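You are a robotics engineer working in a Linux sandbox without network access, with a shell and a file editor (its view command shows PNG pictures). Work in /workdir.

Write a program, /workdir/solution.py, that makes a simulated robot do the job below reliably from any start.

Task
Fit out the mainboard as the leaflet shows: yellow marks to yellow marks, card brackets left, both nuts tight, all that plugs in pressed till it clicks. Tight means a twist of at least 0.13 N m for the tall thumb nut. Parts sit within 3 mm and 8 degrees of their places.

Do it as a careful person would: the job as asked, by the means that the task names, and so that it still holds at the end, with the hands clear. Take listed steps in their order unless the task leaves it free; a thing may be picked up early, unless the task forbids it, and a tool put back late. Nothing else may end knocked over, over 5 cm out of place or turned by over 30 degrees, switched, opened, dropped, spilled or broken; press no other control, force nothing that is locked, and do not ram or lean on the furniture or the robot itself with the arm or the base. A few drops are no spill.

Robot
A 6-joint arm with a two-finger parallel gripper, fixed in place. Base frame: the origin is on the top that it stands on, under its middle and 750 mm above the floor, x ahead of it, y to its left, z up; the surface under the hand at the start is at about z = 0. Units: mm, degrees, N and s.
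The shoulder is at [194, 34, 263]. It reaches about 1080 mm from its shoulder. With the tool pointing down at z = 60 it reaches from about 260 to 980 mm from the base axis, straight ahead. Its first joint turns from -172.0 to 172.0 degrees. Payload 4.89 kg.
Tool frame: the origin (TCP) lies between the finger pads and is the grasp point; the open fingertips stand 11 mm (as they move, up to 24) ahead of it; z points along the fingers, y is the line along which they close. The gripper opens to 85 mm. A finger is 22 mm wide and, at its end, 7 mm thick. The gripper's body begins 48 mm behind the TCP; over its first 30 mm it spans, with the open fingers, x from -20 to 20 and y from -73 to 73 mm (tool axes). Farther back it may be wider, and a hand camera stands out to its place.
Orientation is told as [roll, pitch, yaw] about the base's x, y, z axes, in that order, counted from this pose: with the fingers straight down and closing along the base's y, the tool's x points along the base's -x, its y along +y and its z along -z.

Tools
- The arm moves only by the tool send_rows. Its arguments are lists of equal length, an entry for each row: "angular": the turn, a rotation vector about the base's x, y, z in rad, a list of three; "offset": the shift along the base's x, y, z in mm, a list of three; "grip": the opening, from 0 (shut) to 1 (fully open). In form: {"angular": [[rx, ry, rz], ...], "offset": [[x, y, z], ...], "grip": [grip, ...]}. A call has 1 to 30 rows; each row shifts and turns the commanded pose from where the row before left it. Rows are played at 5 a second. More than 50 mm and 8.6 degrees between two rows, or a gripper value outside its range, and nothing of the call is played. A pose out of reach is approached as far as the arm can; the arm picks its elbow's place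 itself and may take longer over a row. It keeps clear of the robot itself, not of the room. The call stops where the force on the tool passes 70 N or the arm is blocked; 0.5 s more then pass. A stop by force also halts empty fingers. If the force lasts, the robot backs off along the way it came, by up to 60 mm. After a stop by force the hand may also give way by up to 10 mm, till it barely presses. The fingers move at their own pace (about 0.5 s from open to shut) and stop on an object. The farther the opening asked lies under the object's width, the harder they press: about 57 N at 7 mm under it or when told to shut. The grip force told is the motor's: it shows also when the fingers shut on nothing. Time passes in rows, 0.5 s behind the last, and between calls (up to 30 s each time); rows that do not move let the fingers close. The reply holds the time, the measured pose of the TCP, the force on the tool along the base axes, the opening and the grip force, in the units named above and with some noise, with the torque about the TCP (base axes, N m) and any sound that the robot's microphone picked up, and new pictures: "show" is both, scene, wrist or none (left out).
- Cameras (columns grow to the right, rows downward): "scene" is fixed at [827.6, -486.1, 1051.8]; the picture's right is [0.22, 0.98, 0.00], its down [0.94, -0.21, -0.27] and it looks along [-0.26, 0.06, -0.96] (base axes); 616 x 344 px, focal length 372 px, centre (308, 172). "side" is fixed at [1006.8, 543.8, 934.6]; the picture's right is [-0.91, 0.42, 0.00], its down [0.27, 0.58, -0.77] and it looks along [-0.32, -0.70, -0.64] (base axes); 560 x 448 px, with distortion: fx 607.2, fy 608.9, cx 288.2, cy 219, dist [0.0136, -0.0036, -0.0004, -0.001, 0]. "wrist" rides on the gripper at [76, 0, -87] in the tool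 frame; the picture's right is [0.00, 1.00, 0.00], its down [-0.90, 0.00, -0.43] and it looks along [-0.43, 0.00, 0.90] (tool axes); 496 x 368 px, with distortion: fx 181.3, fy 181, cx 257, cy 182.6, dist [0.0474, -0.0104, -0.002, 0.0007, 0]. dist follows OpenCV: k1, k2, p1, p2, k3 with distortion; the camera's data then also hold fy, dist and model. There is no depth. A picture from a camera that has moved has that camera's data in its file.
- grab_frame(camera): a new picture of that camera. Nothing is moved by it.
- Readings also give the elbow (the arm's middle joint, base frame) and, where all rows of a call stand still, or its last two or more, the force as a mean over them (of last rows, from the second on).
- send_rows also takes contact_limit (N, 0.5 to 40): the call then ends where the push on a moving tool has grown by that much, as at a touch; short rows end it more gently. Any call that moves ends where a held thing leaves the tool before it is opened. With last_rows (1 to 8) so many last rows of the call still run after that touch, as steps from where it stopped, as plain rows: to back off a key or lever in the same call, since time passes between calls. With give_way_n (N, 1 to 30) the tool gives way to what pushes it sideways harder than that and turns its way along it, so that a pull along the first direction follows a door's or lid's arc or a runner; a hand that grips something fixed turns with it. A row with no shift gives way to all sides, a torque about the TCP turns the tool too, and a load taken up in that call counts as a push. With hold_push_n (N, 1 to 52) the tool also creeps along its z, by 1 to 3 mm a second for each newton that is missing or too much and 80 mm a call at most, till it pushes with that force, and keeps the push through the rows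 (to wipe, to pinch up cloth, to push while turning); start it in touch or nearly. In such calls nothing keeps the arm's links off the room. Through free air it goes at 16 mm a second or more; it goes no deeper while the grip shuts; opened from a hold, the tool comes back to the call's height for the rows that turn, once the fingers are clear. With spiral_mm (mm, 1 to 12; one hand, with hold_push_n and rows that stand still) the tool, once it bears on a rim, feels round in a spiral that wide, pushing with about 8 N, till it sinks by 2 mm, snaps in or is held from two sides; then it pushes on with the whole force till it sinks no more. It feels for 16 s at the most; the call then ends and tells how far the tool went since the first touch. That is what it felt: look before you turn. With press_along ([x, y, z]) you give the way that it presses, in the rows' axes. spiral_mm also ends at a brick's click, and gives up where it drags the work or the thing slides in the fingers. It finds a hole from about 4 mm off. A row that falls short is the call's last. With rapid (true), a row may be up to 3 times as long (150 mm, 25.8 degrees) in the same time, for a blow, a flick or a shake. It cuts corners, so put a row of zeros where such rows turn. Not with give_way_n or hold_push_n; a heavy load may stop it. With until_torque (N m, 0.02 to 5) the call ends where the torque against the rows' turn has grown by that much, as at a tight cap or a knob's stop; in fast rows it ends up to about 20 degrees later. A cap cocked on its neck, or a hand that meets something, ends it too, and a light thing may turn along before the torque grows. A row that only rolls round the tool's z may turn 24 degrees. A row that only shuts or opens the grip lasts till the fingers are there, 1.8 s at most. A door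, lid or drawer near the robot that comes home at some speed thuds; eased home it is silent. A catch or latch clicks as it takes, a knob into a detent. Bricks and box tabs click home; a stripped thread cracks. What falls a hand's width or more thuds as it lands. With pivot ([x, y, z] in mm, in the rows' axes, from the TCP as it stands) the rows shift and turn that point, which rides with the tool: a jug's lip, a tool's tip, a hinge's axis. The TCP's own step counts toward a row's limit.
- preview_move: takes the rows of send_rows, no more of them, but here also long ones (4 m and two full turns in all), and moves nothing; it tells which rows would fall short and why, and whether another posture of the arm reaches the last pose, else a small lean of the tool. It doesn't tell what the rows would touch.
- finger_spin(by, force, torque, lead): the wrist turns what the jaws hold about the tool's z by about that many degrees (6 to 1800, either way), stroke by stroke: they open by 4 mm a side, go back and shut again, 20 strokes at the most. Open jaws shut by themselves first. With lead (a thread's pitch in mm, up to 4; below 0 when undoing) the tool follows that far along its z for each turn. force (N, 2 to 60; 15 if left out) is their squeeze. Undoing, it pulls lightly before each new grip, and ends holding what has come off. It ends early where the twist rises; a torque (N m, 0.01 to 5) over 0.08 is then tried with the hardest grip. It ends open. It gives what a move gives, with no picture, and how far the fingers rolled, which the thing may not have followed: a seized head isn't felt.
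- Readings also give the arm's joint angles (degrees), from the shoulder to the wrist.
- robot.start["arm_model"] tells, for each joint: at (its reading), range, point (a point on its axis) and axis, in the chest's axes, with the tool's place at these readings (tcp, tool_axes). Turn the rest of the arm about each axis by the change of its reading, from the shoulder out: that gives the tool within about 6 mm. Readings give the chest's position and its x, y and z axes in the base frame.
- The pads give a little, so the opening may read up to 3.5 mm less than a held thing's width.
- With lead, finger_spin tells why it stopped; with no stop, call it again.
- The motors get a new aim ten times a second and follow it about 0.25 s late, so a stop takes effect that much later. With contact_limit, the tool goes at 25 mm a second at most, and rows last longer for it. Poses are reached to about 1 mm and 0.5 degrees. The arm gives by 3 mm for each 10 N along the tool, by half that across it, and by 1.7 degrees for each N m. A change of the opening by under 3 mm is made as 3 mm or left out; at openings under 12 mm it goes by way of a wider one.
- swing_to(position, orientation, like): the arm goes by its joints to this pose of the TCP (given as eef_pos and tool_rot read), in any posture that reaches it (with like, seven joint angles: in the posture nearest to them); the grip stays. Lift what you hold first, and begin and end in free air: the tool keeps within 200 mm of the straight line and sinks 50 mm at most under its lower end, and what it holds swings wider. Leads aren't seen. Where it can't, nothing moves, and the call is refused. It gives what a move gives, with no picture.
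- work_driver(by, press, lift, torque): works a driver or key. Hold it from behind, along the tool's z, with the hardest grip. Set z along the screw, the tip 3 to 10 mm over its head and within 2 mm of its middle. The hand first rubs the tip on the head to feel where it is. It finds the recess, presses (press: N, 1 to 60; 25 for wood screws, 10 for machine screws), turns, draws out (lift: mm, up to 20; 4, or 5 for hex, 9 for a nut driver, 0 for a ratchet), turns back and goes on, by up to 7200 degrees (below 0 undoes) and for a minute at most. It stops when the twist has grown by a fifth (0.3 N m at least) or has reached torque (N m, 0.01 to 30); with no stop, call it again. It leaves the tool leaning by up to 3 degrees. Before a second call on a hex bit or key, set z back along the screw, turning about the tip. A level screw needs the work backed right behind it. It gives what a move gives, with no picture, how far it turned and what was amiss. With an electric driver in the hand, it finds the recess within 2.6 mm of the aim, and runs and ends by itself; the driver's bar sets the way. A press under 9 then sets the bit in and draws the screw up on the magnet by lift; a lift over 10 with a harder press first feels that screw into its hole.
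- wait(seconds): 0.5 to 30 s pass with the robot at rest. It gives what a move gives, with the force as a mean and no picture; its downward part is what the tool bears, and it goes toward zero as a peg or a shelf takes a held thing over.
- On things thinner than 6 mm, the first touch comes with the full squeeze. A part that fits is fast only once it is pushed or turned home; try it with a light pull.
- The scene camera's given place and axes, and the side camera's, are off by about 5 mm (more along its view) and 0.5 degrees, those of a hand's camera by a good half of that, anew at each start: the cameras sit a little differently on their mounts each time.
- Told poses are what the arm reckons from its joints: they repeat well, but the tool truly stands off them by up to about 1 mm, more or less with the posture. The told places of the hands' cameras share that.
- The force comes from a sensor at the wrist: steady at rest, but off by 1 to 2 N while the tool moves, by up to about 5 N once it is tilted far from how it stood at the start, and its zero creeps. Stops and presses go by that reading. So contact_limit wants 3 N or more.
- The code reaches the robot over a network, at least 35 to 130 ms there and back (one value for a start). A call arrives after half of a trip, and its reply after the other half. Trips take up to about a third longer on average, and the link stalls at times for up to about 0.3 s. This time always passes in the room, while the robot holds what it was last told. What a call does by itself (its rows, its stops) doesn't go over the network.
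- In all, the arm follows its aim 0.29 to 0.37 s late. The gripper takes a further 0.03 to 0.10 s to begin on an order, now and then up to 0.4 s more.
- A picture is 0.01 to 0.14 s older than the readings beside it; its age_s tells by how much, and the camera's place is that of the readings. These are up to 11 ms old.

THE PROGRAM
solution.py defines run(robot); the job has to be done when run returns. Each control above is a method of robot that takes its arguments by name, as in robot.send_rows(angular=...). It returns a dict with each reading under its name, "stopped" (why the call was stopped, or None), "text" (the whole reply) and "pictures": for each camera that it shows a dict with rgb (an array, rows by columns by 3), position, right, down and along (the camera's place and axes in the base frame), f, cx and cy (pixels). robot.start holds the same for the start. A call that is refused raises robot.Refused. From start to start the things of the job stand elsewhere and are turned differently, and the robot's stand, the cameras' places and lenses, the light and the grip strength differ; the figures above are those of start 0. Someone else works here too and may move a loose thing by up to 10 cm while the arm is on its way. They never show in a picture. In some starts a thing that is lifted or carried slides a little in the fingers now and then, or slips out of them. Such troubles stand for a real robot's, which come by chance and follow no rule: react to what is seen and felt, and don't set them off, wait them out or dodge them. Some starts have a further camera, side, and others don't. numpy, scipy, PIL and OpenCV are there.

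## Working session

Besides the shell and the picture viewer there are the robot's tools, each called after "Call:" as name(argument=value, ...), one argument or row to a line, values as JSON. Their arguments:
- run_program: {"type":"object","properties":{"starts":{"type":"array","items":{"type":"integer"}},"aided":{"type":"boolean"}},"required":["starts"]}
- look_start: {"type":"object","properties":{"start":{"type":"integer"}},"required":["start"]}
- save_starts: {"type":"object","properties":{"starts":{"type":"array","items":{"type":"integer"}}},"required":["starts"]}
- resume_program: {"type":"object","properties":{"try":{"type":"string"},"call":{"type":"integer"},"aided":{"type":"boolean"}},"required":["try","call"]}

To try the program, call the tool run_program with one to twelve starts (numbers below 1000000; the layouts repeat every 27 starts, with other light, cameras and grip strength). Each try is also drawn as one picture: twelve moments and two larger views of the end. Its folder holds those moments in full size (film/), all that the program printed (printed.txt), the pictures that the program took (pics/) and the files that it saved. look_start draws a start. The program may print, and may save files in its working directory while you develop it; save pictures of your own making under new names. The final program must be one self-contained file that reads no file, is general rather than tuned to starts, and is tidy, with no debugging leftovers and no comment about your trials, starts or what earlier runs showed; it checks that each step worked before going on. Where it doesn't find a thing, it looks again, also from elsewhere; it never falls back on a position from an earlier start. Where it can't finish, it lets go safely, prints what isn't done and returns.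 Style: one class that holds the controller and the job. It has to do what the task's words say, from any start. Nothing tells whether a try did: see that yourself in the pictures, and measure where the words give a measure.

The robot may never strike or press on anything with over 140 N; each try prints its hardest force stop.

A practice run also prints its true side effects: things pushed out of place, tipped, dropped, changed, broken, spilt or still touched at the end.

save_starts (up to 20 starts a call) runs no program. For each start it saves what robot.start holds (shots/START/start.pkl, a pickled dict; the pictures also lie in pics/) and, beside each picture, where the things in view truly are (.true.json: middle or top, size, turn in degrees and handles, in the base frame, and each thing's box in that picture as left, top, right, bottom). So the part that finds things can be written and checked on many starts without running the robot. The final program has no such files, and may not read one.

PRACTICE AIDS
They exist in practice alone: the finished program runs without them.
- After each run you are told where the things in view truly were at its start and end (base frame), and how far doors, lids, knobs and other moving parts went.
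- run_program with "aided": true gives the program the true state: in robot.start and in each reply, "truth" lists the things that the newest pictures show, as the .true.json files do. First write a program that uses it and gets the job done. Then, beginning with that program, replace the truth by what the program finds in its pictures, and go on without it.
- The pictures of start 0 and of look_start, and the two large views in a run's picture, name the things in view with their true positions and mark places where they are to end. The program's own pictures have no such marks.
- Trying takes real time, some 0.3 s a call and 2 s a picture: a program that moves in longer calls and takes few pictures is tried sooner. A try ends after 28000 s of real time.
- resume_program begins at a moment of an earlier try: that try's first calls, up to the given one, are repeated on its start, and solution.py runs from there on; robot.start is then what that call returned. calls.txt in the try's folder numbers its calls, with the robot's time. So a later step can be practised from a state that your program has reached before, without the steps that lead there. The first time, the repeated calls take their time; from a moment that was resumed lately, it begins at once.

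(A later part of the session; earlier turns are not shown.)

```bash
cd /workdir; cat src/g_handling.py
```

```text
    # ------------------------------------------------------------ planning

    def room_around(self, tool, grip, part):
        """The clearance of the fingers beside a part, both open and shut."""
        return min(self.room_for(tool, opening, part, reach=6) for opening in (grip.width, grip.opening))

    def grips(self, part, pose, purpose, finger_gap=FINGER_GAP):
        """Ways to take a part that lies at a pose, to mount, stand, lay or merely move it."""
        gap, up = part.kind.gap, pose[2, :3]
        for grip in pinches(part.kind, up, purpose):
            grip.opening = min(grip.width + 2 * finger_gap, FULL_OPENING)
            for rise in (0.1, 0.4, 1, 2, 3, None):
                tool = pose @ grip.pose
                grip.room = self.room_around(tool, grip, part)
                if rise is None or not -12 < grip.room < gap:
                    break
                grip.pose = backed_off(grip.pose, up, gap - grip.room + rise)
            area = len(pad_contact(part.model, grip.pose, grip.width)) / 4 if grip.room >= gap else 0
            if (area > 3.5 and posture(self.base, shift(z=HOVER) @ tool).spare > 8
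                    and parting(part.model, hand(round(grip.opening)), grip.pose) > 1.5):
                swing = abs(posture(self.base, tool).roll - posture(self.base, self.tool).roll)
                grip.merit += min(grip.room, 4) + 1.5 * np.log(min(area, 100)) - swing / 400
                yield grip

    def best_plan(self, part, grips, goals, then=()):
        """The best pair of a grip and one of the goals, as poses of the part, that go with it.

        then: purposes for one of which the part can be taken again from there.
        """
        best = None
        for grip in sorted(grips, key=lambda grip: -grip.merit):
            for goal in goals(grip):
                if best and best.merit >= grip.merit + goal.merit - 0.05:
                    break
                tool = goal.pose @ grip.pose
                room = self.room_around(tool, grip, part)
                merit = grip.merit + goal.merit + min(room - goal.room, 0)
                if (room > 0.4 and posture(self.base, shift(z=HOVER) @ tool).spare > 8
                        and abs(posture(self.base, tool).roll) < goal.roll
                        and (best is None or merit > best.merit)
                        and (not then or any(self.can_take(part, goal.pose, p) for p in then))):
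                    best = Record(grip=grip, goal=goal, merit=merit)
        return best

    def can_take(self, part, pose, purpose):
        grips = self.grips(part, pose, purpose)
        return any(self.plan_mounting(part, [grip]) if purpose == "mount" else True for grip in grips)

    def plan_mounting(self, part, grips):
        """A plan to put the part into a free seat, the first one if that can be."""
        kind = part.kind
        taken = [other.seat for other in self.parts if other.kind is kind and other.seat is not None]
        seats = [seat for seat in kind.seats if all(length((seat - other)[:3, 3]) > 5 for other in taken)]
        goals = [Record(pose=shift(z=kind.proud) @ self.board.pose @ seat @ spin, seat=seat @ spin,
                        merit=-4 * number, room=4, roll=100 if kind is NUT else 160)
                 for number, seat in enumerate(seats) for spin in spins(kind)]
        return self.best_plan(part, grips, lambda grip: goals)

    def free_spots(self, part):
        """The best few places on the mat to put a part down, each with its merit."""
        grid = np.stack(np.meshgrid(np.arange(-450, 451, 5), np.arange(-230, 151, 5), [0]), -1)[:, :, 0]
        grid = carry(self.mat, grid)
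        low, high = (5 * ndimage.distance_transform_edt(np.pad(self.gaps(
            grid.reshape(-1, 3) + z * UP, part, 12).reshape(grid.shape[:2]) > 8.5, 1))[1:-1, 1:-1]
                     for z in (9, 32))
        merits = np.minimum(high, 110) / 35 + np.minimum(low, 60) / 40 - length(grid - centre(part)) / 250
        merits[low < min(part.model.radius, 40) + 12] = -np.inf
        spots = []
        while len(spots) < 8 and np.isfinite(merits.max()):
            index = np.unravel_index(merits.argmax(), merits.shape)
            spots.append((merits[index], grid[index]))
            merits[length(grid - grid[index]) < 35] = -np.inf
        return spots

    def room_to_fall(self, part, pose):
        """The share of the ground that is free mat, where a thin part may topple to."""
        if not part.kind.bladed:
            return 1.0
        way = unit(pose[:3, np.argmin(part.model.half)] * (1, 1, 0))
        foot = carry(pose, part.model.middle) * (1, 1, 0) + UP * (self.mat[2, 3] + 10)
        points = foot + np.outer(np.linspace(-2, 2, 13) * part.model.radius, way)
        on_mat = distance(MAT.solids, carry(inverse(self.mat), points)) < 10.1
        return float(np.mean(on_mat & (self.gaps(points, part, 12) > 9)))

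    def plan_setting_down(self, part, grips, then=()):
        """A plan to leave the part on a free spot of the mat."""
        model, spots = part.model, self.free_spots(part)

        def goals(grip):
            level = np.eye(4)
            level[:3, :3] = Rotation.align_vectors([UP], [grip.top])[0].as_matrix()
            level = level @ shift(*-model.middle)
            lowest = min(carry(level, model.corners)[:, 2].min(),
                         carry(level @ grip.pose, finger_corners(grip.width))[:, 2].min() - 1)
            poses = [(merit, place(*spot - lowest * UP, yaw) @ level)
                     for merit, spot in spots for yaw in range(0, 360, 30)]
            ranked = sorted(((merit + 4 * self.room_to_fall(part, pose), pose) for merit, pose in poses),
                            key=lambda entry: -entry[0])
            return (Record(pose=pose, seat=None, merit=merit, room=1, roll=160) for merit, pose in ranked
                    if self.gaps(carry(pose, model.corners) + 6 * UP, part, 8).min() > 5.5)

        return self.best_plan(part, sorted(grips, key=lambda grip: -grip.merit)[:12], goals, then)

    def plan_for(self, part):
        """The next move for a part: into its seat if it can be, else a step toward that."""
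        steps = [("stand", "mount"), ("lay", "stand"), ("move", "stand", "lay"), ("move",)]
        if part.kind.bladed:
            steps = [("lay", "mount"), ("move", "mount", "lay"), ("move",)]
        for purpose, *then in [("mount",)] + steps:
            for finger_gap in (FINGER_GAP, LEAST_GAP):
                grips = self.grips(part, part.pose, purpose, finger_gap)
                if plan := (self.plan_mounting(part, grips) if purpose == "mount"
                            else self.plan_setting_down(part, grips, then)):
                    return plan
        raise Setback("there is no way to take it")

    # ------------------------------------------------------------ handling

    def pick(self, part, grip):
        """Takes a part, after a last look at it from between the fingers."""
        self.opening = min(grip.opening + 22, FULL_OPENING)
        approach = inverse(part.pose) @ self.way_out(part.pose @ grip.pose, grip.opening)
        fit = search([self.look_from(part.pose @ approach)], part.model, [part.pose], lattice(2, 0.5),
                     [1, 1, 0.3, 0.5, 0.5, 1.5], self.others(part))
        part.last_seen = part.pose
        if fit.merit > SURE - 0.05:
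            part.pose = keep_roll(part, fit.pose, bool(part.kind.play))
        elif not part.confirmed:
            part.confirmed = self.inspect(part, part.pose)
            raise Setback("it is not where it was")
        part.confirmed = False
        above, tool = part.pose @ approach, part.pose @ grip.pose
        feeling = 1.5 if part.kind.proud and grip.room < 0.7 else 0.0
        self.opening = grip.opening
        self.follow([above] * 3 + self.line(above, shift(z=-feeling) @ tool, 4.5), contact_limit=6)
        if length(self.tool[:3, 3] - tool[:3, 3]) > 2.2 + feeling:
            self.glide(above)
            self.inspect(part, part.pose)
            raise Setback("the fingers met something")
        self.set_opening(grip.width - 9)
        self.held, part.grip = part, grip
        miss, closing = difference(grip.pose, inverse(part.pose) @ self.tool), grip.pose[:3, 1]
        miss = np.r_[miss[:3] - closing * (miss[:3] @ closing), closing * (miss[3:] @ closing)]
        part.in_hand = inverse(nudged(grip.pose, miss))
        part.pivot = pad_contact(part.model, grip.pose, grip.width).mean(0) * (1, 0, 1)
        if not self.holds(part):
            raise Setback("the grip has the wrong width")
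        self.move(self.line(self.aim, shift(z=HOVER) @ self.aim, 12))

    def holds(self, part):
        return -3.5 < self.width - part.grip.width < 2.5

    def release(self):
        """Opens the fingers and draws them clear."""
        part = self.held
        part.pose = part.last_seen = self.tool @ part.in_hand
        self.set_opening(part.grip.opening + max(self.width - part.grip.width, 0))
        self.held = None
        self.move(self.line(self.aim, self.way_out(self.aim, self.opening), 10))

    def set_down(self, part, pose):
        self.look_in_hand(shift(z=20) @ pose @ inverse(part.in_hand), 1.0)
        self.move(self.line(self.aim, shift(z=8) @ pose @ inverse(part.in_hand), 10))
        self.lower(14, 3.5)
        self.release()
        if not self.inspect(part, part.pose, known=True):
            raise Setback("it did not stay where it was put")

    def miss(self, part, goal):
        """How far the held part stands off a pose."""
        return (self.tool @ part.in_hand - goal)[:3, 3]

    def line_up(self, part, goal):
        """Brings the held part to a pose, anew while it stands off it to the side."""
        tool = goal @ inverse(part.in_hand)
        self.move(self.line(self.aim, tool, 10))
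        for _ in range(3):
            if length(self.miss(part, goal)[:2]) > 0.35:
                self.move([shift(2, 2, 1) @ tool, tool])

    def insert(self, part, seat):
        """Lowers the held part into a seat by sight and feel, till it is safe to let go of it."""
        kind = part.kind
        for attempt in (0, 1, -1, 2, -2):
            above = shift(z=kind.mouth + 13) @ self.board.pose @ seat @ inverse(part.in_hand)
            slack = 1.0 if lean(above) < 150 else 0.6 if attempt else 0.3
            goal = self.board_in(self.look_in_hand(above, slack)) @ seat
            self.tare = self.force
            self.line_up(part, shift(z=kind.mouth + 3) @ goal @ turn("z", attempt * kind.play))
            inside = self.feel_in(part, goal, 3 + abs(attempt))
            if kind.clicks and not kind.proud and -4 < self.miss(part, goal)[2] < kind.mouth + 5:
                inside = self.press_in(part, goal, inside)
            if self.clicked:
                return
            if not self.holds(part):
                raise Setback("it left the fingers")
            if inside:
                return
            rise = kind.mouth + 13 - self.miss(part, goal)[2]
            self.move(self.line(self.aim, shift(z=max(rise, 5)) @ self.aim, 10))
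        raise Setback("it would not go in")

    def feel_in(self, part, goal, spiral):
        """Goes down till the part bears, feels round where it bears on a rim, and tells if it is in."""
        kind = part.kind
        for _ in range(3):
            self.lower(self.miss(part, goal)[2] + 4.5, 4)
            height = self.miss(part, goal)[2]
            if kind.inside < height < kind.mouth + 5 and not kind.proud and not self.clicked:
                self.push(9, spiral_mm=spiral)
            if not kind.inside < self.miss(part, goal)[2] < height - 1 or kind.clicks:
                break
        return -4 < self.miss(part, goal)[2] < kind.inside

    def press_in(self, part, goal, inside):
        """Pushes the held part home, and tells whether it is in, even if it has not clicked.

        The fan can run along the heat sink, and clicks only near the middle.
        """
        for run in (0, 1.5, -1.5) if part.kind is FAN and inside else (None,):
            if run is not None and not self.clicked:
                along = goal[:3, 1]
                self.glide(shift(*along * (run - self.miss(part, goal) @ along)) @ self.tool)
            if not self.clicked:
                self.push(30, 6)
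        inside = inside or not self.clicked and self.is_caught()
        if inside and not self.clicked:
            self.push(42, 6)
        return inside

    def is_caught(self):
        """Whether the held part is stopped both ways along the closing line, as it is in a slot."""
        start, stops = self.aim, []
        for side in PAIR:
            aside = start @ shift(y=3 * side)
            stops.append(self.glide(aside, 1.0, contact_limit=3.5)["stopped"])
            self.glide(start)
        return all(stops)

    def tighten(self, part, goal):
        """Runs a nut down till the torque rises, and tells how far it was turned."""
        turned = 0.0
        for _ in range(7):
            reading = self.note(self.robot.finger_spin(by=1800, force=15, torque=NUT_TORQUE,
                                                       lead=THREAD_PITCH))
            self.aim, self.opening = self.tool, self.width
            turned += abs(reading.get("fingers rolled", 0))
            if "torque" in str(reading["stopped"]):
                return turned
            if self.width < part.grip.width - 4:
                break
            spin = turn("z", heading((inverse(goal) @ self.tool @ part.in_hand)[:3, 0]))
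            self.glide(shift(z=2) @ goal @ spin @ inverse(part.in_hand))
        raise Setback("it did not get tight")

    def press_home(self, part):
        """Presses on the middle of a part with the fingers shut, and tells how high it still stands.

        A flat part that lies on the rim of its seat is slid round under them till it drops in.
        """
        kind = part.kind
        top = max(solid.middle[2] + solid.half[2] for solid in part.model.solids
                  if (np.abs(solid.middle) < solid.half)[:2].all())
        along = np.argmax(part.model.half[:2])

        def merit(tool):
            swing = abs(posture(self.base, tool).roll - posture(self.base, self.tool).roll)
            crosswise = kind.bladed * abs(tool[:3, 1] @ part.pose[:3, along])
            return min(self.room_for(tool, 0, part), 2) + crosswise - swing / 400

        def height():
            return self.tool[2, 3] - tool[2, 3]

        tool = max((part.pose @ shift(z=top + fingertip(0)) @ aimed(yaw) for yaw in range(0, 360, 90)),
                   key=merit)
        self.opening = 0.0
        self.travel(shift(z=kind.mouth + 13) @ tool)
        self.tare = self.force
        for attempt, force in enumerate((30, 50, 50)):
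            if not self.lower(height() + 4, 4) or (not kind.clicks and height() < LEVEL_WITHIN):
                break
            if kind.proud and height() > LEVEL_WITHIN and (attempt or not kind.clicks):
                self.push(9, spiral_mm=2 + attempt)
            if kind.clicks and not self.clicked:
                self.push(force, 7)
            if self.clicked:
                break
        left = height()
        self.move(self.line(self.aim, shift(z=HOVER) @ self.aim))
        return left

    def mount_part(self, part, seat):
        kind, self.clicked = part.kind, False
        self.insert(part, seat)
        turned = self.tighten(part, self.board.pose @ seat) if kind is NUT else 0
        self.release()
        part.pose, height = self.board.pose @ seat, 0.0
        if not self.clicked and (kind.clicks or kind.proud):
            height = self.press_home(part)
        if kind.clicks:
            home = self.clicked
        else:
            home = turned > 1000 or abs(height) < 1.5 * LEVEL_WITHIN and self.sits(part, seat)
        if not home:
            self.inspect(part, self.board.pose @ seat, known=True)
            raise Setback("it is not home")
        part.seat, part.pose = seat, self.board.pose @ seat

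    def let_go(self):
        """After a setback: puts down whatever is still in the fingers, and gets the hand clear."""
        part = self.held
        if part and self.holds(part):
            self.glide(self.lifted(self.aim, self.aim[2, 3] + 20), 10)
            part.pose = self.tool @ part.in_hand
            top = UP if lean(part.pose) < 30 else part.pose[2, :3]
            grip = Record(**vars(part.grip) | dict(pose=inverse(part.in_hand), top=top))
            with suppress(Setback, self.robot.Refused):
                if plan := self.plan_setting_down(part, [grip]):
                    self.set_down(part, plan.goal.pose)
        if self.held:
            if self.holds(part):
                self.lower(200, 4)
            self.set_opening(max(part.grip.opening, self.width + 2 * LEAST_GAP))
            self.held, part.pose, part.last_seen = None, None, self.tool @ part.in_hand
        self.glide(self.lifted(self.aim, max(self.aim[2, 3], self.mat[2, 3] + 130)), 20)

    # ------------------------------------------------------------ the job

    def advance(self, part):
        """Takes a part one move nearer to its seat."""
        if part.pose is None:
            self.find_again(part)
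        plan = self.plan_for(part)
        self.pick(part, plan.grip)
        if plan.goal.seat is None:
            self.set_down(part, plan.goal.pose)
        else:
            self.mount_part(part, plan.goal.seat)

    def install(self, part):
        """Mounts a part, starting over from where it lies after each setback."""
        trouble = "it never came to lie right"
        for _ in range(ATTEMPTS):
            try:
                self.advance(part)
            except (Setback, self.robot.Refused) as setback:
                trouble = setback
                self.let_go()
            if part.seat is not None:
                return
        raise Setback(f"the {part.kind.name} could not be fitted: {trouble}")

    def work(self):
        try:
            self.get_bearings()
            for part in self.parts:
                self.install(part)
        except (Setback, self.robot.Refused) as setback:
            left = [part.kind.name for part in self.parts if part.seat is None]
            print(f"Stopped, as {setback}. Not fitted: {', '.join(left) or 'any of the parts'}.")
        self.glide(self.lifted(self.aim, max(self.aim[2, 3], 260)))


def run(robot):
    MainboardJob(robot).work()
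```

```bash
cd /workdir; for f in hook.py x4.py t11.py t14.py off.py dev.py lg.py sf.py; do echo "#### $f"; cat $f; done
```

```text
#### hook.py
# dev only: records views, logs fits and stops, keeps the job's state for resuming
import pickle, time, json, os, traceback
VIEWS=[]; T0=time.time(); LOGF=open('log.txt','w'); CALLS=[0]; CLOCK=[0]; JOB=[None]
def L(*a):
    print(f'[{CALLS[0]} {CLOCK[0]:.0f}s]',*a,file=LOGF,flush=True)
def desc(T): return f"{np.round(T[:3,3],2)} yaw {heading(T[:3,0]):.1f} lean {lean(T):.1f}"
def dd(a,b): return np.round(difference(a,b),2).tolist()
np.set_printoptions(suppress=True,linewidth=200)
def mname(m): return ([k.name for k in LEAFLET_ORDER if k.model is m]+['board' if m is BOARD else 'other'])[0]
def rel():
    j=JOB[0]; P=getattr(j,'_place',None)
    if P is None or not j.held: return ''
    d=difference(P,j.tool@j.held.in_hand); return f'REL {d[:3].round(2)} {d[3:].round(1)}'
class Spy:
    def __init__(s,r): s.r=r; s.start=r.start; s.Refused=r.Refused; s.truth=r.start.get('truth')
    def __getattr__(s,n):
        def call(**k):
            CALLS[0]+=1
            try: r=getattr(s.r,n)(**k)
            except s.Refused as e: L('REFUSED',n,e); raise
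            CLOCK[0]=r.get('clock',0)
            o={a:b for a,b in k.items() if a not in('angular','offset','grip','show','press_along')}
            extra={a:b for a,b in r.items() if a not in s.start and a not in('stopped','text','pictures','truth')}
            if 'eef_pos' in r and (o or r.get('stopped') or extra):
                JOB[0].note(r); L('  ',n if n!='send_rows' else '',o,'->',r.get('stopped'),rel() or r['eef_pos'],'F',r['wrist_force'],'T',r['ft_torque'],'w',r['grip_width'],extra or '')
                if n=='finger_spin': L(r['text'][:600].replace('\n',' | '))
            if r.get('truth'): s.truth=r['truth']
            s.last=r
            return r
        return call
_look=MainboardJob.look_from
def _hooked(self,tool):
    v=_look(self,tool); VIEWS.append(dict(tag=getattr(self,'tag',''),told=v.told,pose=v.pose,tool=v.tool,width=self.width,focal=v.focal,centre=v.centre,distortion=v.distortion,image=cv2.imencode('.png',np.clip(v.image,0,255).astype(np.uint8))[1],call=CALLS[0],poses=[p.pose for p in self.parts],board=self.board.pose,mat=self.mat,truth=self.robot.truth)); v.number=len(VIEWS)-1
    return v
MainboardJob.look_from=_hooked
FITS=[]; DEPTH=[0]
_search,_fit=search,fit_edges
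def _logfit(w,views,model,start,f):
    ns=[getattr(v,'number',-1) for v in views]; FITS.append(dict(kind=mname(model),views=ns,pose=f.pose,start=start,score=f.score,merit=getattr(f,'merit',None),who=w))
    L('    ',w,len(FITS)-1,mname(model),'v',ns[:4],f'score {f.score:.2f} seen {f.seen:.0f}',f'merit {f.merit:.2f} e{f.edges:.2f} c{f.colours:.2f}' if hasattr(f,'merit') else '',dd(start@shift(*model.middle),f.pose@shift(*model.middle)),f'lean {lean(f.pose):.1f}')
def search(views,model,poses,*a,**k):
    DEPTH[0]+=1
    try: f=_search(views,model,poses,*a,**k)
    finally: DEPTH[0]-=1
    if not DEPTH[0]: _logfit('search',views,model,poses[0],f)
    return f
def fit_edges(views,model,pose,*a,**k):
    f=_fit(views,model,pose,*a,**k)
    if not DEPTH[0]: _logfit('fit',views,model,pose,f)
    return f
_cal=calibrate
def calibrate(*a):
    DEPTH[0]+=1; c=_cal(*a); DEPTH[0]-=1; L('calibrated',round(c.score,2),dd(np.eye(4),c.mount),desc(c.pose)); return c
def _trace(name,show,after=None):
    f=getattr(MainboardJob,name)
    def g(self,*a,**k):
        if show: L('>',name,show(self,*a,**k))
        r=f(self,*a,**k)
        if after: L('<',name,after(self,r,*a,**k))
        return r
    setattr(MainboardJob,name,g)
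def tru(j,p):
    t=[t for t in j.robot.truth or [] if t['name']==p.kind.name]
    if not t or p.pose is None: return ''
    t=min(t,key=lambda t:length(t['centre']-centre(p))); return f"TRUE-EST {(t['centre']-centre(p)).round(1)} tilt {t['tilt']} yaw {t['yaw']} (est {heading(p.pose[:3,0]):.0f})"
def _ins(j,p,P,*a,**k): j._place=P; return f'{a} {k}'
def _rel(j): s=rel(); j._place=None; return s+f' w {j.width}'
_trace('pick',lambda j,p,g:f'{p.kind.name} at {carry(inverse(j.mat),centre(p)).round(1)} lean {lean(p.pose):.0f} tilt {180-lean(p.pose@g.pose):.0f} area {pad_area(p.model,g.pose,g.width)}',lambda j,r,p,g:f'w {j.width} of {g.width} {tru(j,p)}')
_trace('set_down',lambda j,p,g:f'at {carry(inverse(j.mat),g.pose[:3,3]).round(1)} lean {lean(g.pose):.0f} w {j.width}')
_trace('mount_part',lambda j,p,s:f'tilt {180-lean(j.board.pose@s@inverse(p.in_hand)):.0f} w {j.width}')
_trace('insert',_ins); _trace('release',_rel); _trace('press_home',lambda j,p:f'seat z {p.pose[2,3]:.2f} top+tip {p.pose[2,3]+p.model.corners[:,2].max()+fingertip(0):.2f}')
_trace('line_up',None,lambda j,r,p,g:rel()); _trace('let_go',lambda j:f'held {j.held and j.held.kind.name} w {j.width}'); _trace('find_again',lambda j,p:p.kind.name)
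_trace('sits',None,lambda j,r,p:f'{r} clicked {j.clicked} {tru(j,p)}')
_trace('inspect',lambda j,p,P,known=False:f'{p.kind.name} at {carry(inverse(j.mat)@P,p.model.middle).round(1)} lean {lean(P):.0f} known {known}',lambda j,r,p,*a,**k:f'{r} '+(f'lean {lean(p.pose):.0f} '+tru(j,p) if r else ''))
_init=Setback.__init__
def _sb(self,*a): L('SETBACK',*a); _init(self,*a)
Setback.__init__=_sb
_ji=MainboardJob.__init__
def _jinit(self,robot): JOB[0]=self; _ji(self,Spy(robot))
MainboardJob.__init__=_jinit
def save_state(j):
    d={k:v for k,v in j.__dict__.items() if k not in('robot','parts','fixtures','board','held','tool','width','force')}
    d['_parts']=[{k:v for k,v in p.__dict__.items() if k not in('kind','model')}|{'name':p.kind.name} for p in j.parts]; d['_board']=j.board.pose
    d['_held']=[k for k,p in enumerate(j.parts) if p is j.held]
    os.makedirs('states',exist_ok=True); pickle.dump(d,open(f'states/{CALLS[0]}.pkl','wb')); L('STATE',CALLS[0],f'wall {time.time()-T0:.0f}s cpu {time.process_time():.0f}s')
def load_state(j,f):
    d=pickle.load(open(f,'rb')); K={k.name:k for k in LEAFLET_ORDER}; CALLS[0]=int(os.path.basename(f)[:-4])
    j.parts=[Record(kind=K[p['name']],model=K[p['name']].model,**{k:v for k,v in p.items() if k!='name'}) for p in d.pop('_parts')]; j.board.pose=d.pop('_board')
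    for k in d.pop('_held'): j.held=j.parts[k]
    j.__dict__.update(d); j.furnish(j.mat)
def save_views(extra=None):
    pickle.dump(dict(views=VIEWS,extra=extra,fits=FITS),open('views.pkl','wb'))
#### x4.py
ATTEMPTS=2
def run(robot):
    j=MainboardJob(robot)
    try:
        j.get_bearings(); save_state(j)
        for p in j.parts: L('STOCK',p.kind.name,None if p.pose is None else desc(inverse(j.mat)@p.pose))
        for p in j.parts:
            L('=====',p.kind.name)
            try: j.install(p)
            except Setback as e:
                print('FAILED',e)
                try: j.let_go()
                except Setback: pass
            save_state(j); save_views()
        j.glide(j.lifted(j.aim,260))
    except Exception: L(traceback.format_exc()); print(traceback.format_exc()[-600:])
    save_views()
#### t11.py
from dev import *
CAL=pickle.load(open('cal.pkl','rb'))
def scene(d):
    V,x=load(d); mount,B,M=CAL[d]; j=MainboardJob(Record(start=x['start'])); j.board.pose=B; j.furnish(M)
    for kind in LEAFLET_ORDER: j.parts += [Record(kind=kind, model=kind.model, pose=None, seat=None) for _ in kind.seats]
    for p,P in zip(j.parts,pickle.load(open(f'tmp/{d}.pkl','rb'))): p.pose=P
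    return j
def chain(j,p):
    o=f'  {p.kind.name[:7]} L{lean(p.pose):.0f}'
    for k in range(5):
        t=time.time()
        try: plan=j.plan_for(p)
        except Setback: o+=' NONE'; break
        w='M' if plan.goal.seat is not None else 'H' if plan.goal.slot else f'S{lean(plan.goal.pose):.0f}'
        a,b=p.pose@plan.grip.pose,plan.goal.pose@plan.grip.pose; g=plan.grip
        o+=f' {w}[{180-lean(a):.0f}>{180-lean(b):.0f} r{j.room_around(a,g.width,p):.1f},{j.room_around(b,g.width,p):.1f} a{pad_area(p.model,g.pose,g.width):.0f} {time.time()-t:.0f}s]'
        j.tool=b; p.pose=plan.goal.pose
        if w=='M': p.seat=plan.goal.seat; p.pose=j.board.pose@p.seat; break
        if w!='H':
            if p.model.half[2]<2.5: p.pose=place(*centre(p),heading(p.pose[:3,0]))
            p.pose=shift(z=j.mat[2,3]-carry(p.pose,p.model.corners)[:,2].min())@p.pose
    return o
if __name__=='__main__':
  for d in [SURVEYS[int(k)] for k in sys.argv[1:]]:
    j=scene(d); print(d); t0=time.time()
    for p in j.parts:
        if p.pose is not None: print(chain(j,p),end=';',flush=True)
    print(round(time.time()-t0))
#### t14.py
from dev import *
import dev
CAL=pickle.load(open('cal.pkl','rb'))
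for d in [SURVEYS[int(k)] for k in sys.argv[1:]]:
    V,x=load(d); mount,B,M=CAL[d]; t0=time.time()
    j=MainboardJob(Record(start=x['start'])); j.furnish(M); j.look_at=lambda *a:V[0]; j.find_board(); j.board.pose=B; j.furnish(M); V=V[5:]
    for v in V: v.pose=v.told@mount; v.image=np.float32(v.image*j.gain)
    j.bare_board = odd_map(V, j.mat, j.board.pose, j.others()).on_board
    j.parts = [Record(kind=kind, model=kind.model, pose=j.mat @ home if kind.homes else None,seat=None, last_seen=None, retreats=0) for kind in LEAFLET_ORDER for home in kind.homes or kind.seats]
    N=[]
    def insp(p,pose): p.pose=upright(p.kind,pose); N.append(p.kind.name[:3]); return True
    j.inspect=insp; j.take_stock(V)
    old=pickle.load(open(f'tmp/{d}.pkl','rb')); o=''
    for p in j.parts:
        if p.pose is None: o+=f' MISSING {p.kind.name};'; continue
        ds=[length(carry(P,p.model.middle)-centre(p)) for q,P in zip(j.parts,old) if q.kind is p.kind and P is not None]
        if not ds or min(ds)>3: o+=f' {p.kind.name} at {carry(inverse(M),centre(p)).round()} lean {lean(p.pose):.0f} d={np.round(ds)};'
    print(d,f'{time.time()-t0:.0f}s',N,o,flush=True)
#### off.py
from dev import *
import os
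START=load('009_start0')[1]['start']
def state(d,call=None):
    fs=sorted(glob.glob(f'/workdir/runs/{d}/states/*.pkl'),key=lambda f:int(os.path.basename(f)[:-4]))
    f=fs[-1] if call is None else [f for f in fs if int(os.path.basename(f)[:-4])>=call][0]
    s=pickle.load(open(f,'rb')); K={k.name:k for k in LEAFLET_ORDER}; j=MainboardJob(Record(start=START))
    j.parts=[Record(kind=K[p['name']],model=K[p['name']].model,**{k:v for k,v in p.items() if k!='name'}) for p in s.pop('_parts')]; j.board.pose=s.pop('_board'); s.pop('_held')
    j.__dict__.update(s); j.furnish(j.mat); j.tool=j.aim; return j
def part(j,name): return [p for p in j.parts if name in p.kind.name and p.seat is None][0]
#### dev.py
"offline helpers on top of src/"
import glob, pickle, sys, time
exec(compile(''.join(open(f).read() for f in sorted(glob.glob('/workdir/src/*.py'))),'/workdir/solution.py','exec'))
mkview=make_view
def overlay(view,items,t=None,half=None,size=480,gamma=.8,others=()):
    if t is None: m,P=items[0]; t=carry(P,m.middle); half=half or m.radius*1.15+3
    t=np.array(t,float)
    uv=project(view,t); d=(t-view.pose[:3,3])@view.pose[:3,2]; s=size/(2*half*view.focal[0]/d)
    M=np.array([[s,0,size/2-s*uv[0]],[0,s,size/2-s*uv[1]]])
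    im=cv2.warpAffine(view.image,M,(size,size),flags=cv2.INTER_CUBIC); im=(255*(np.clip(im,0,255)/255)**gamma).astype(np.uint8)
    for k,(m,P) in enumerate(items):
        e=visible_edges(view,m,P,others)
        for q in project(view,carry(P,e[:,:3])):
            q=(q-uv)*s+size/2
            if np.abs(q).max()<5000: cv2.circle(im,(int(q[0]*8),int(q[1]*8)),10 if size>300 else 6,[(255,0,255),(255,0,0),(0,255,255)][k%3],-1,cv2.LINE_AA,3)
    return im
def grid(ims,n,name):
    ims=list(ims)
    while len(ims)%n: ims.append(ims[0]*0)
    cv2.imwrite(name,np.vstack([np.hstack(ims[i:i+n]) for i in range(0,len(ims),n)])[...,::-1])
def label(im,t,y=16):
    im=np.ascontiguousarray(im); cv2.putText(im,str(t),(4,y),0,.5,(0,0,0),3); cv2.putText(im,str(t),(4,y),0,.5,(255,255,0),1); return im
def desc(T): 
    return f"{np.round(T[:3,3],2)} yaw {heading(T[:3,0]):.1f} lean {lean(T):.1f}"
def load(d):
    o=pickle.load(open(f'/workdir/runs/{d}/views.pkl','rb')); V=[]
    for n,v in enumerate(o['views']):
        r=Record(**v); r.image=cv2.imdecode(r.image,1).astype(np.float32); r.blockers=[Record(model=hand(round(r.width)),pose=r.tool)]; r.number=n; r.cache={}; r.stress=0.; V.append(r)
    globals()['FITS']=o.get('fits'); return V,o['extra']
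u8=lambda v:np.clip(v.image,0,255).astype(np.uint8)
SURVEYS=['008_start1','008_start3','008_start10']+[f'009_start{s}' for s in (0,5,12,13,17,20,25,31,34,14)]
T=lambda m,p:Record(model=m,pose=p)

def ortho(v,P,x0,x1,y0,y1,z,res=.25,tick=10):
    g=np.stack(np.meshgrid(np.arange(x0,x1,res),np.arange(y1,y0,-res),[float(z)]),-1)[:,:,0]
    im=np.clip(sample(v.image,project(v,carry(P,g)),cv2.INTER_CUBIC),0,255); im=np.ascontiguousarray((255*(im/255)**.8).astype(np.uint8))
    for x in np.arange(np.ceil(x0/tick)*tick,x1,tick):
        c=int((x-x0)/res); cv2.line(im,(c,0),(c,6),(255,0,255)); cv2.putText(im,f'{x:.0f}',(c-10,18),0,.33,(255,0,255))
    for y in np.arange(np.ceil(y0/tick)*tick,y1,tick):
        c=int((y1-y)/res); cv2.line(im,(0,c),(6,c),(255,0,255)); cv2.putText(im,f'{y:.0f}',(8,c+4),0,.33,(255,0,255))
    return im
#### lg.py
"lg.py RUNGLOB PATTERN [level]: compact log of the sections whose title matches; level 0 key lines, 1 with fits, 2 all"
import sys,re,glob
lev=int(sys.argv[3]) if len(sys.argv)>3 else 1; lim=int(sys.argv[4]) if len(sys.argv)>4 else 10**6
def short(l):
    l=re.sub(r""",? ?'stopped in row \d+': .*$""",'',l.rstrip()); l=re.sub(r"'the tool went since the first touch': \[[^\]]*\],?",'',l)
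    l=re.sub(r"""\{?,? ?"joints allow a turn[^\]]*\]\}?""",'',l); l=re.sub(r"\{?'mean force': \[[^\]]*\],?",'',l)
    l=re.sub(r"stopped in row (\d+): the force on the tool changed.*?got",r'TOUCH',l); l=re.sub(r"stopped in row \d+: it sank and bears.*?measured one",'SANK',l)
    l=re.sub(r"; the commanded pose.*?(measured one|tool got)",'',l); l=l.replace("'contact_limit'",'cl').replace("'hold_push_n'",'push').replace("'spiral_mm'",'sp').replace('-> None','').replace("'heard'",'HEARD')
    l=re.sub(r' T \[[^\]]*\]','',l); l=re.sub(r'(\d\.\d)\d+(?=[ ,\]}])',r'\1',l) if 'score' not in l else re.sub(r'\[[^\]v]*,[^\]]*,[^\]]*,[^\]]*,[^\]]*,[^\]]*\]',lambda m:re.sub(r'(\d\.\d)\d+',r'\1',m.group(0)),l)
    l=re.sub(r'^\[(\d+) \d+s\]',r'\1',l); l=re.sub(r' +',' ',l).replace(', ',',').replace('[ ','[').replace(' ]',']').replace('score ','s').replace('merit ','m').replace('seen ','n').replace('search ','#')
    l=l.replace('{cl: 4} -> TOUCH','touch').replace('REL ','').replace('known True','K').replace('known False','').replace('TRUE-EST','TE').replace('-0.0','0').replace('-0. ','0 ').replace('0.0','0').replace('clicked','cl')
    return l.rstrip(' ,}')
for f in sorted(glob.glob(f'/workdir/runs/{sys.argv[1]}/log.txt')):
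    on=sys.argv[2]=='start'; print('#####',f.split('/')[-2]); n=0
    for l in open(f):
        if '=====' in l: on=re.search(sys.argv[2],l.split('=====')[1]) is not None; n=0
        if not on: continue
        if lev<2 and (re.search(r'\]\s+\{\} -> None',l) and 'heard' not in l or 'STATE' in l or '> insert' in l or re.search(r'fit \d+ board',l) or '< pick' in l or '> release' in l or '> let_go' in l or '> mount_part' in l or ("{'contact_limit': 6} -> None" in l)): continue
        if lev<1 and re.search(r'\]\s+(search|fit) \d',l): continue
        n+=1
        if n<=lim: print(short(l)[:200])
#### sf.py
"sf.py out cols run:fit[,fit..] ... : overlay of fits (magenta = fitted, red = start with suffix s, none with suffix n)"
from dev import *
import dev
ims=[]
for a in sys.argv[3:]:
    d,ks=a.split(':'); d=glob.glob(f'runs/{d}')[0][5:]; V,x=load(d); F=dev.FITS
    for k in ks.split(','):
        vi=0
        if '.' in k: k,vi=k.split('.'); vi=int(vi)
        mode=k[-1] if k[-1] in 'sn' else ''; f=F[int(k.rstrip('sn'))]; m=([q.model for q in LEAFLET_ORDER if q.name==f['kind']]+[BOARD])[0]; v=V[f['views'][vi]]
        P=f['start'] if mode=='s' else f['pose']
        ims.append(label(overlay(v,[] if mode=='n' else [(m,P)],carry(f['start'] if mode else P,m.middle),m.radius*1.3+5,size=int(1280/int(sys.argv[2]))),f"{d[4:]} {k} {f['score']:.2f}"))
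grid(ims,int(sys.argv[2]),f'v/{sys.argv[1]}.png')
```

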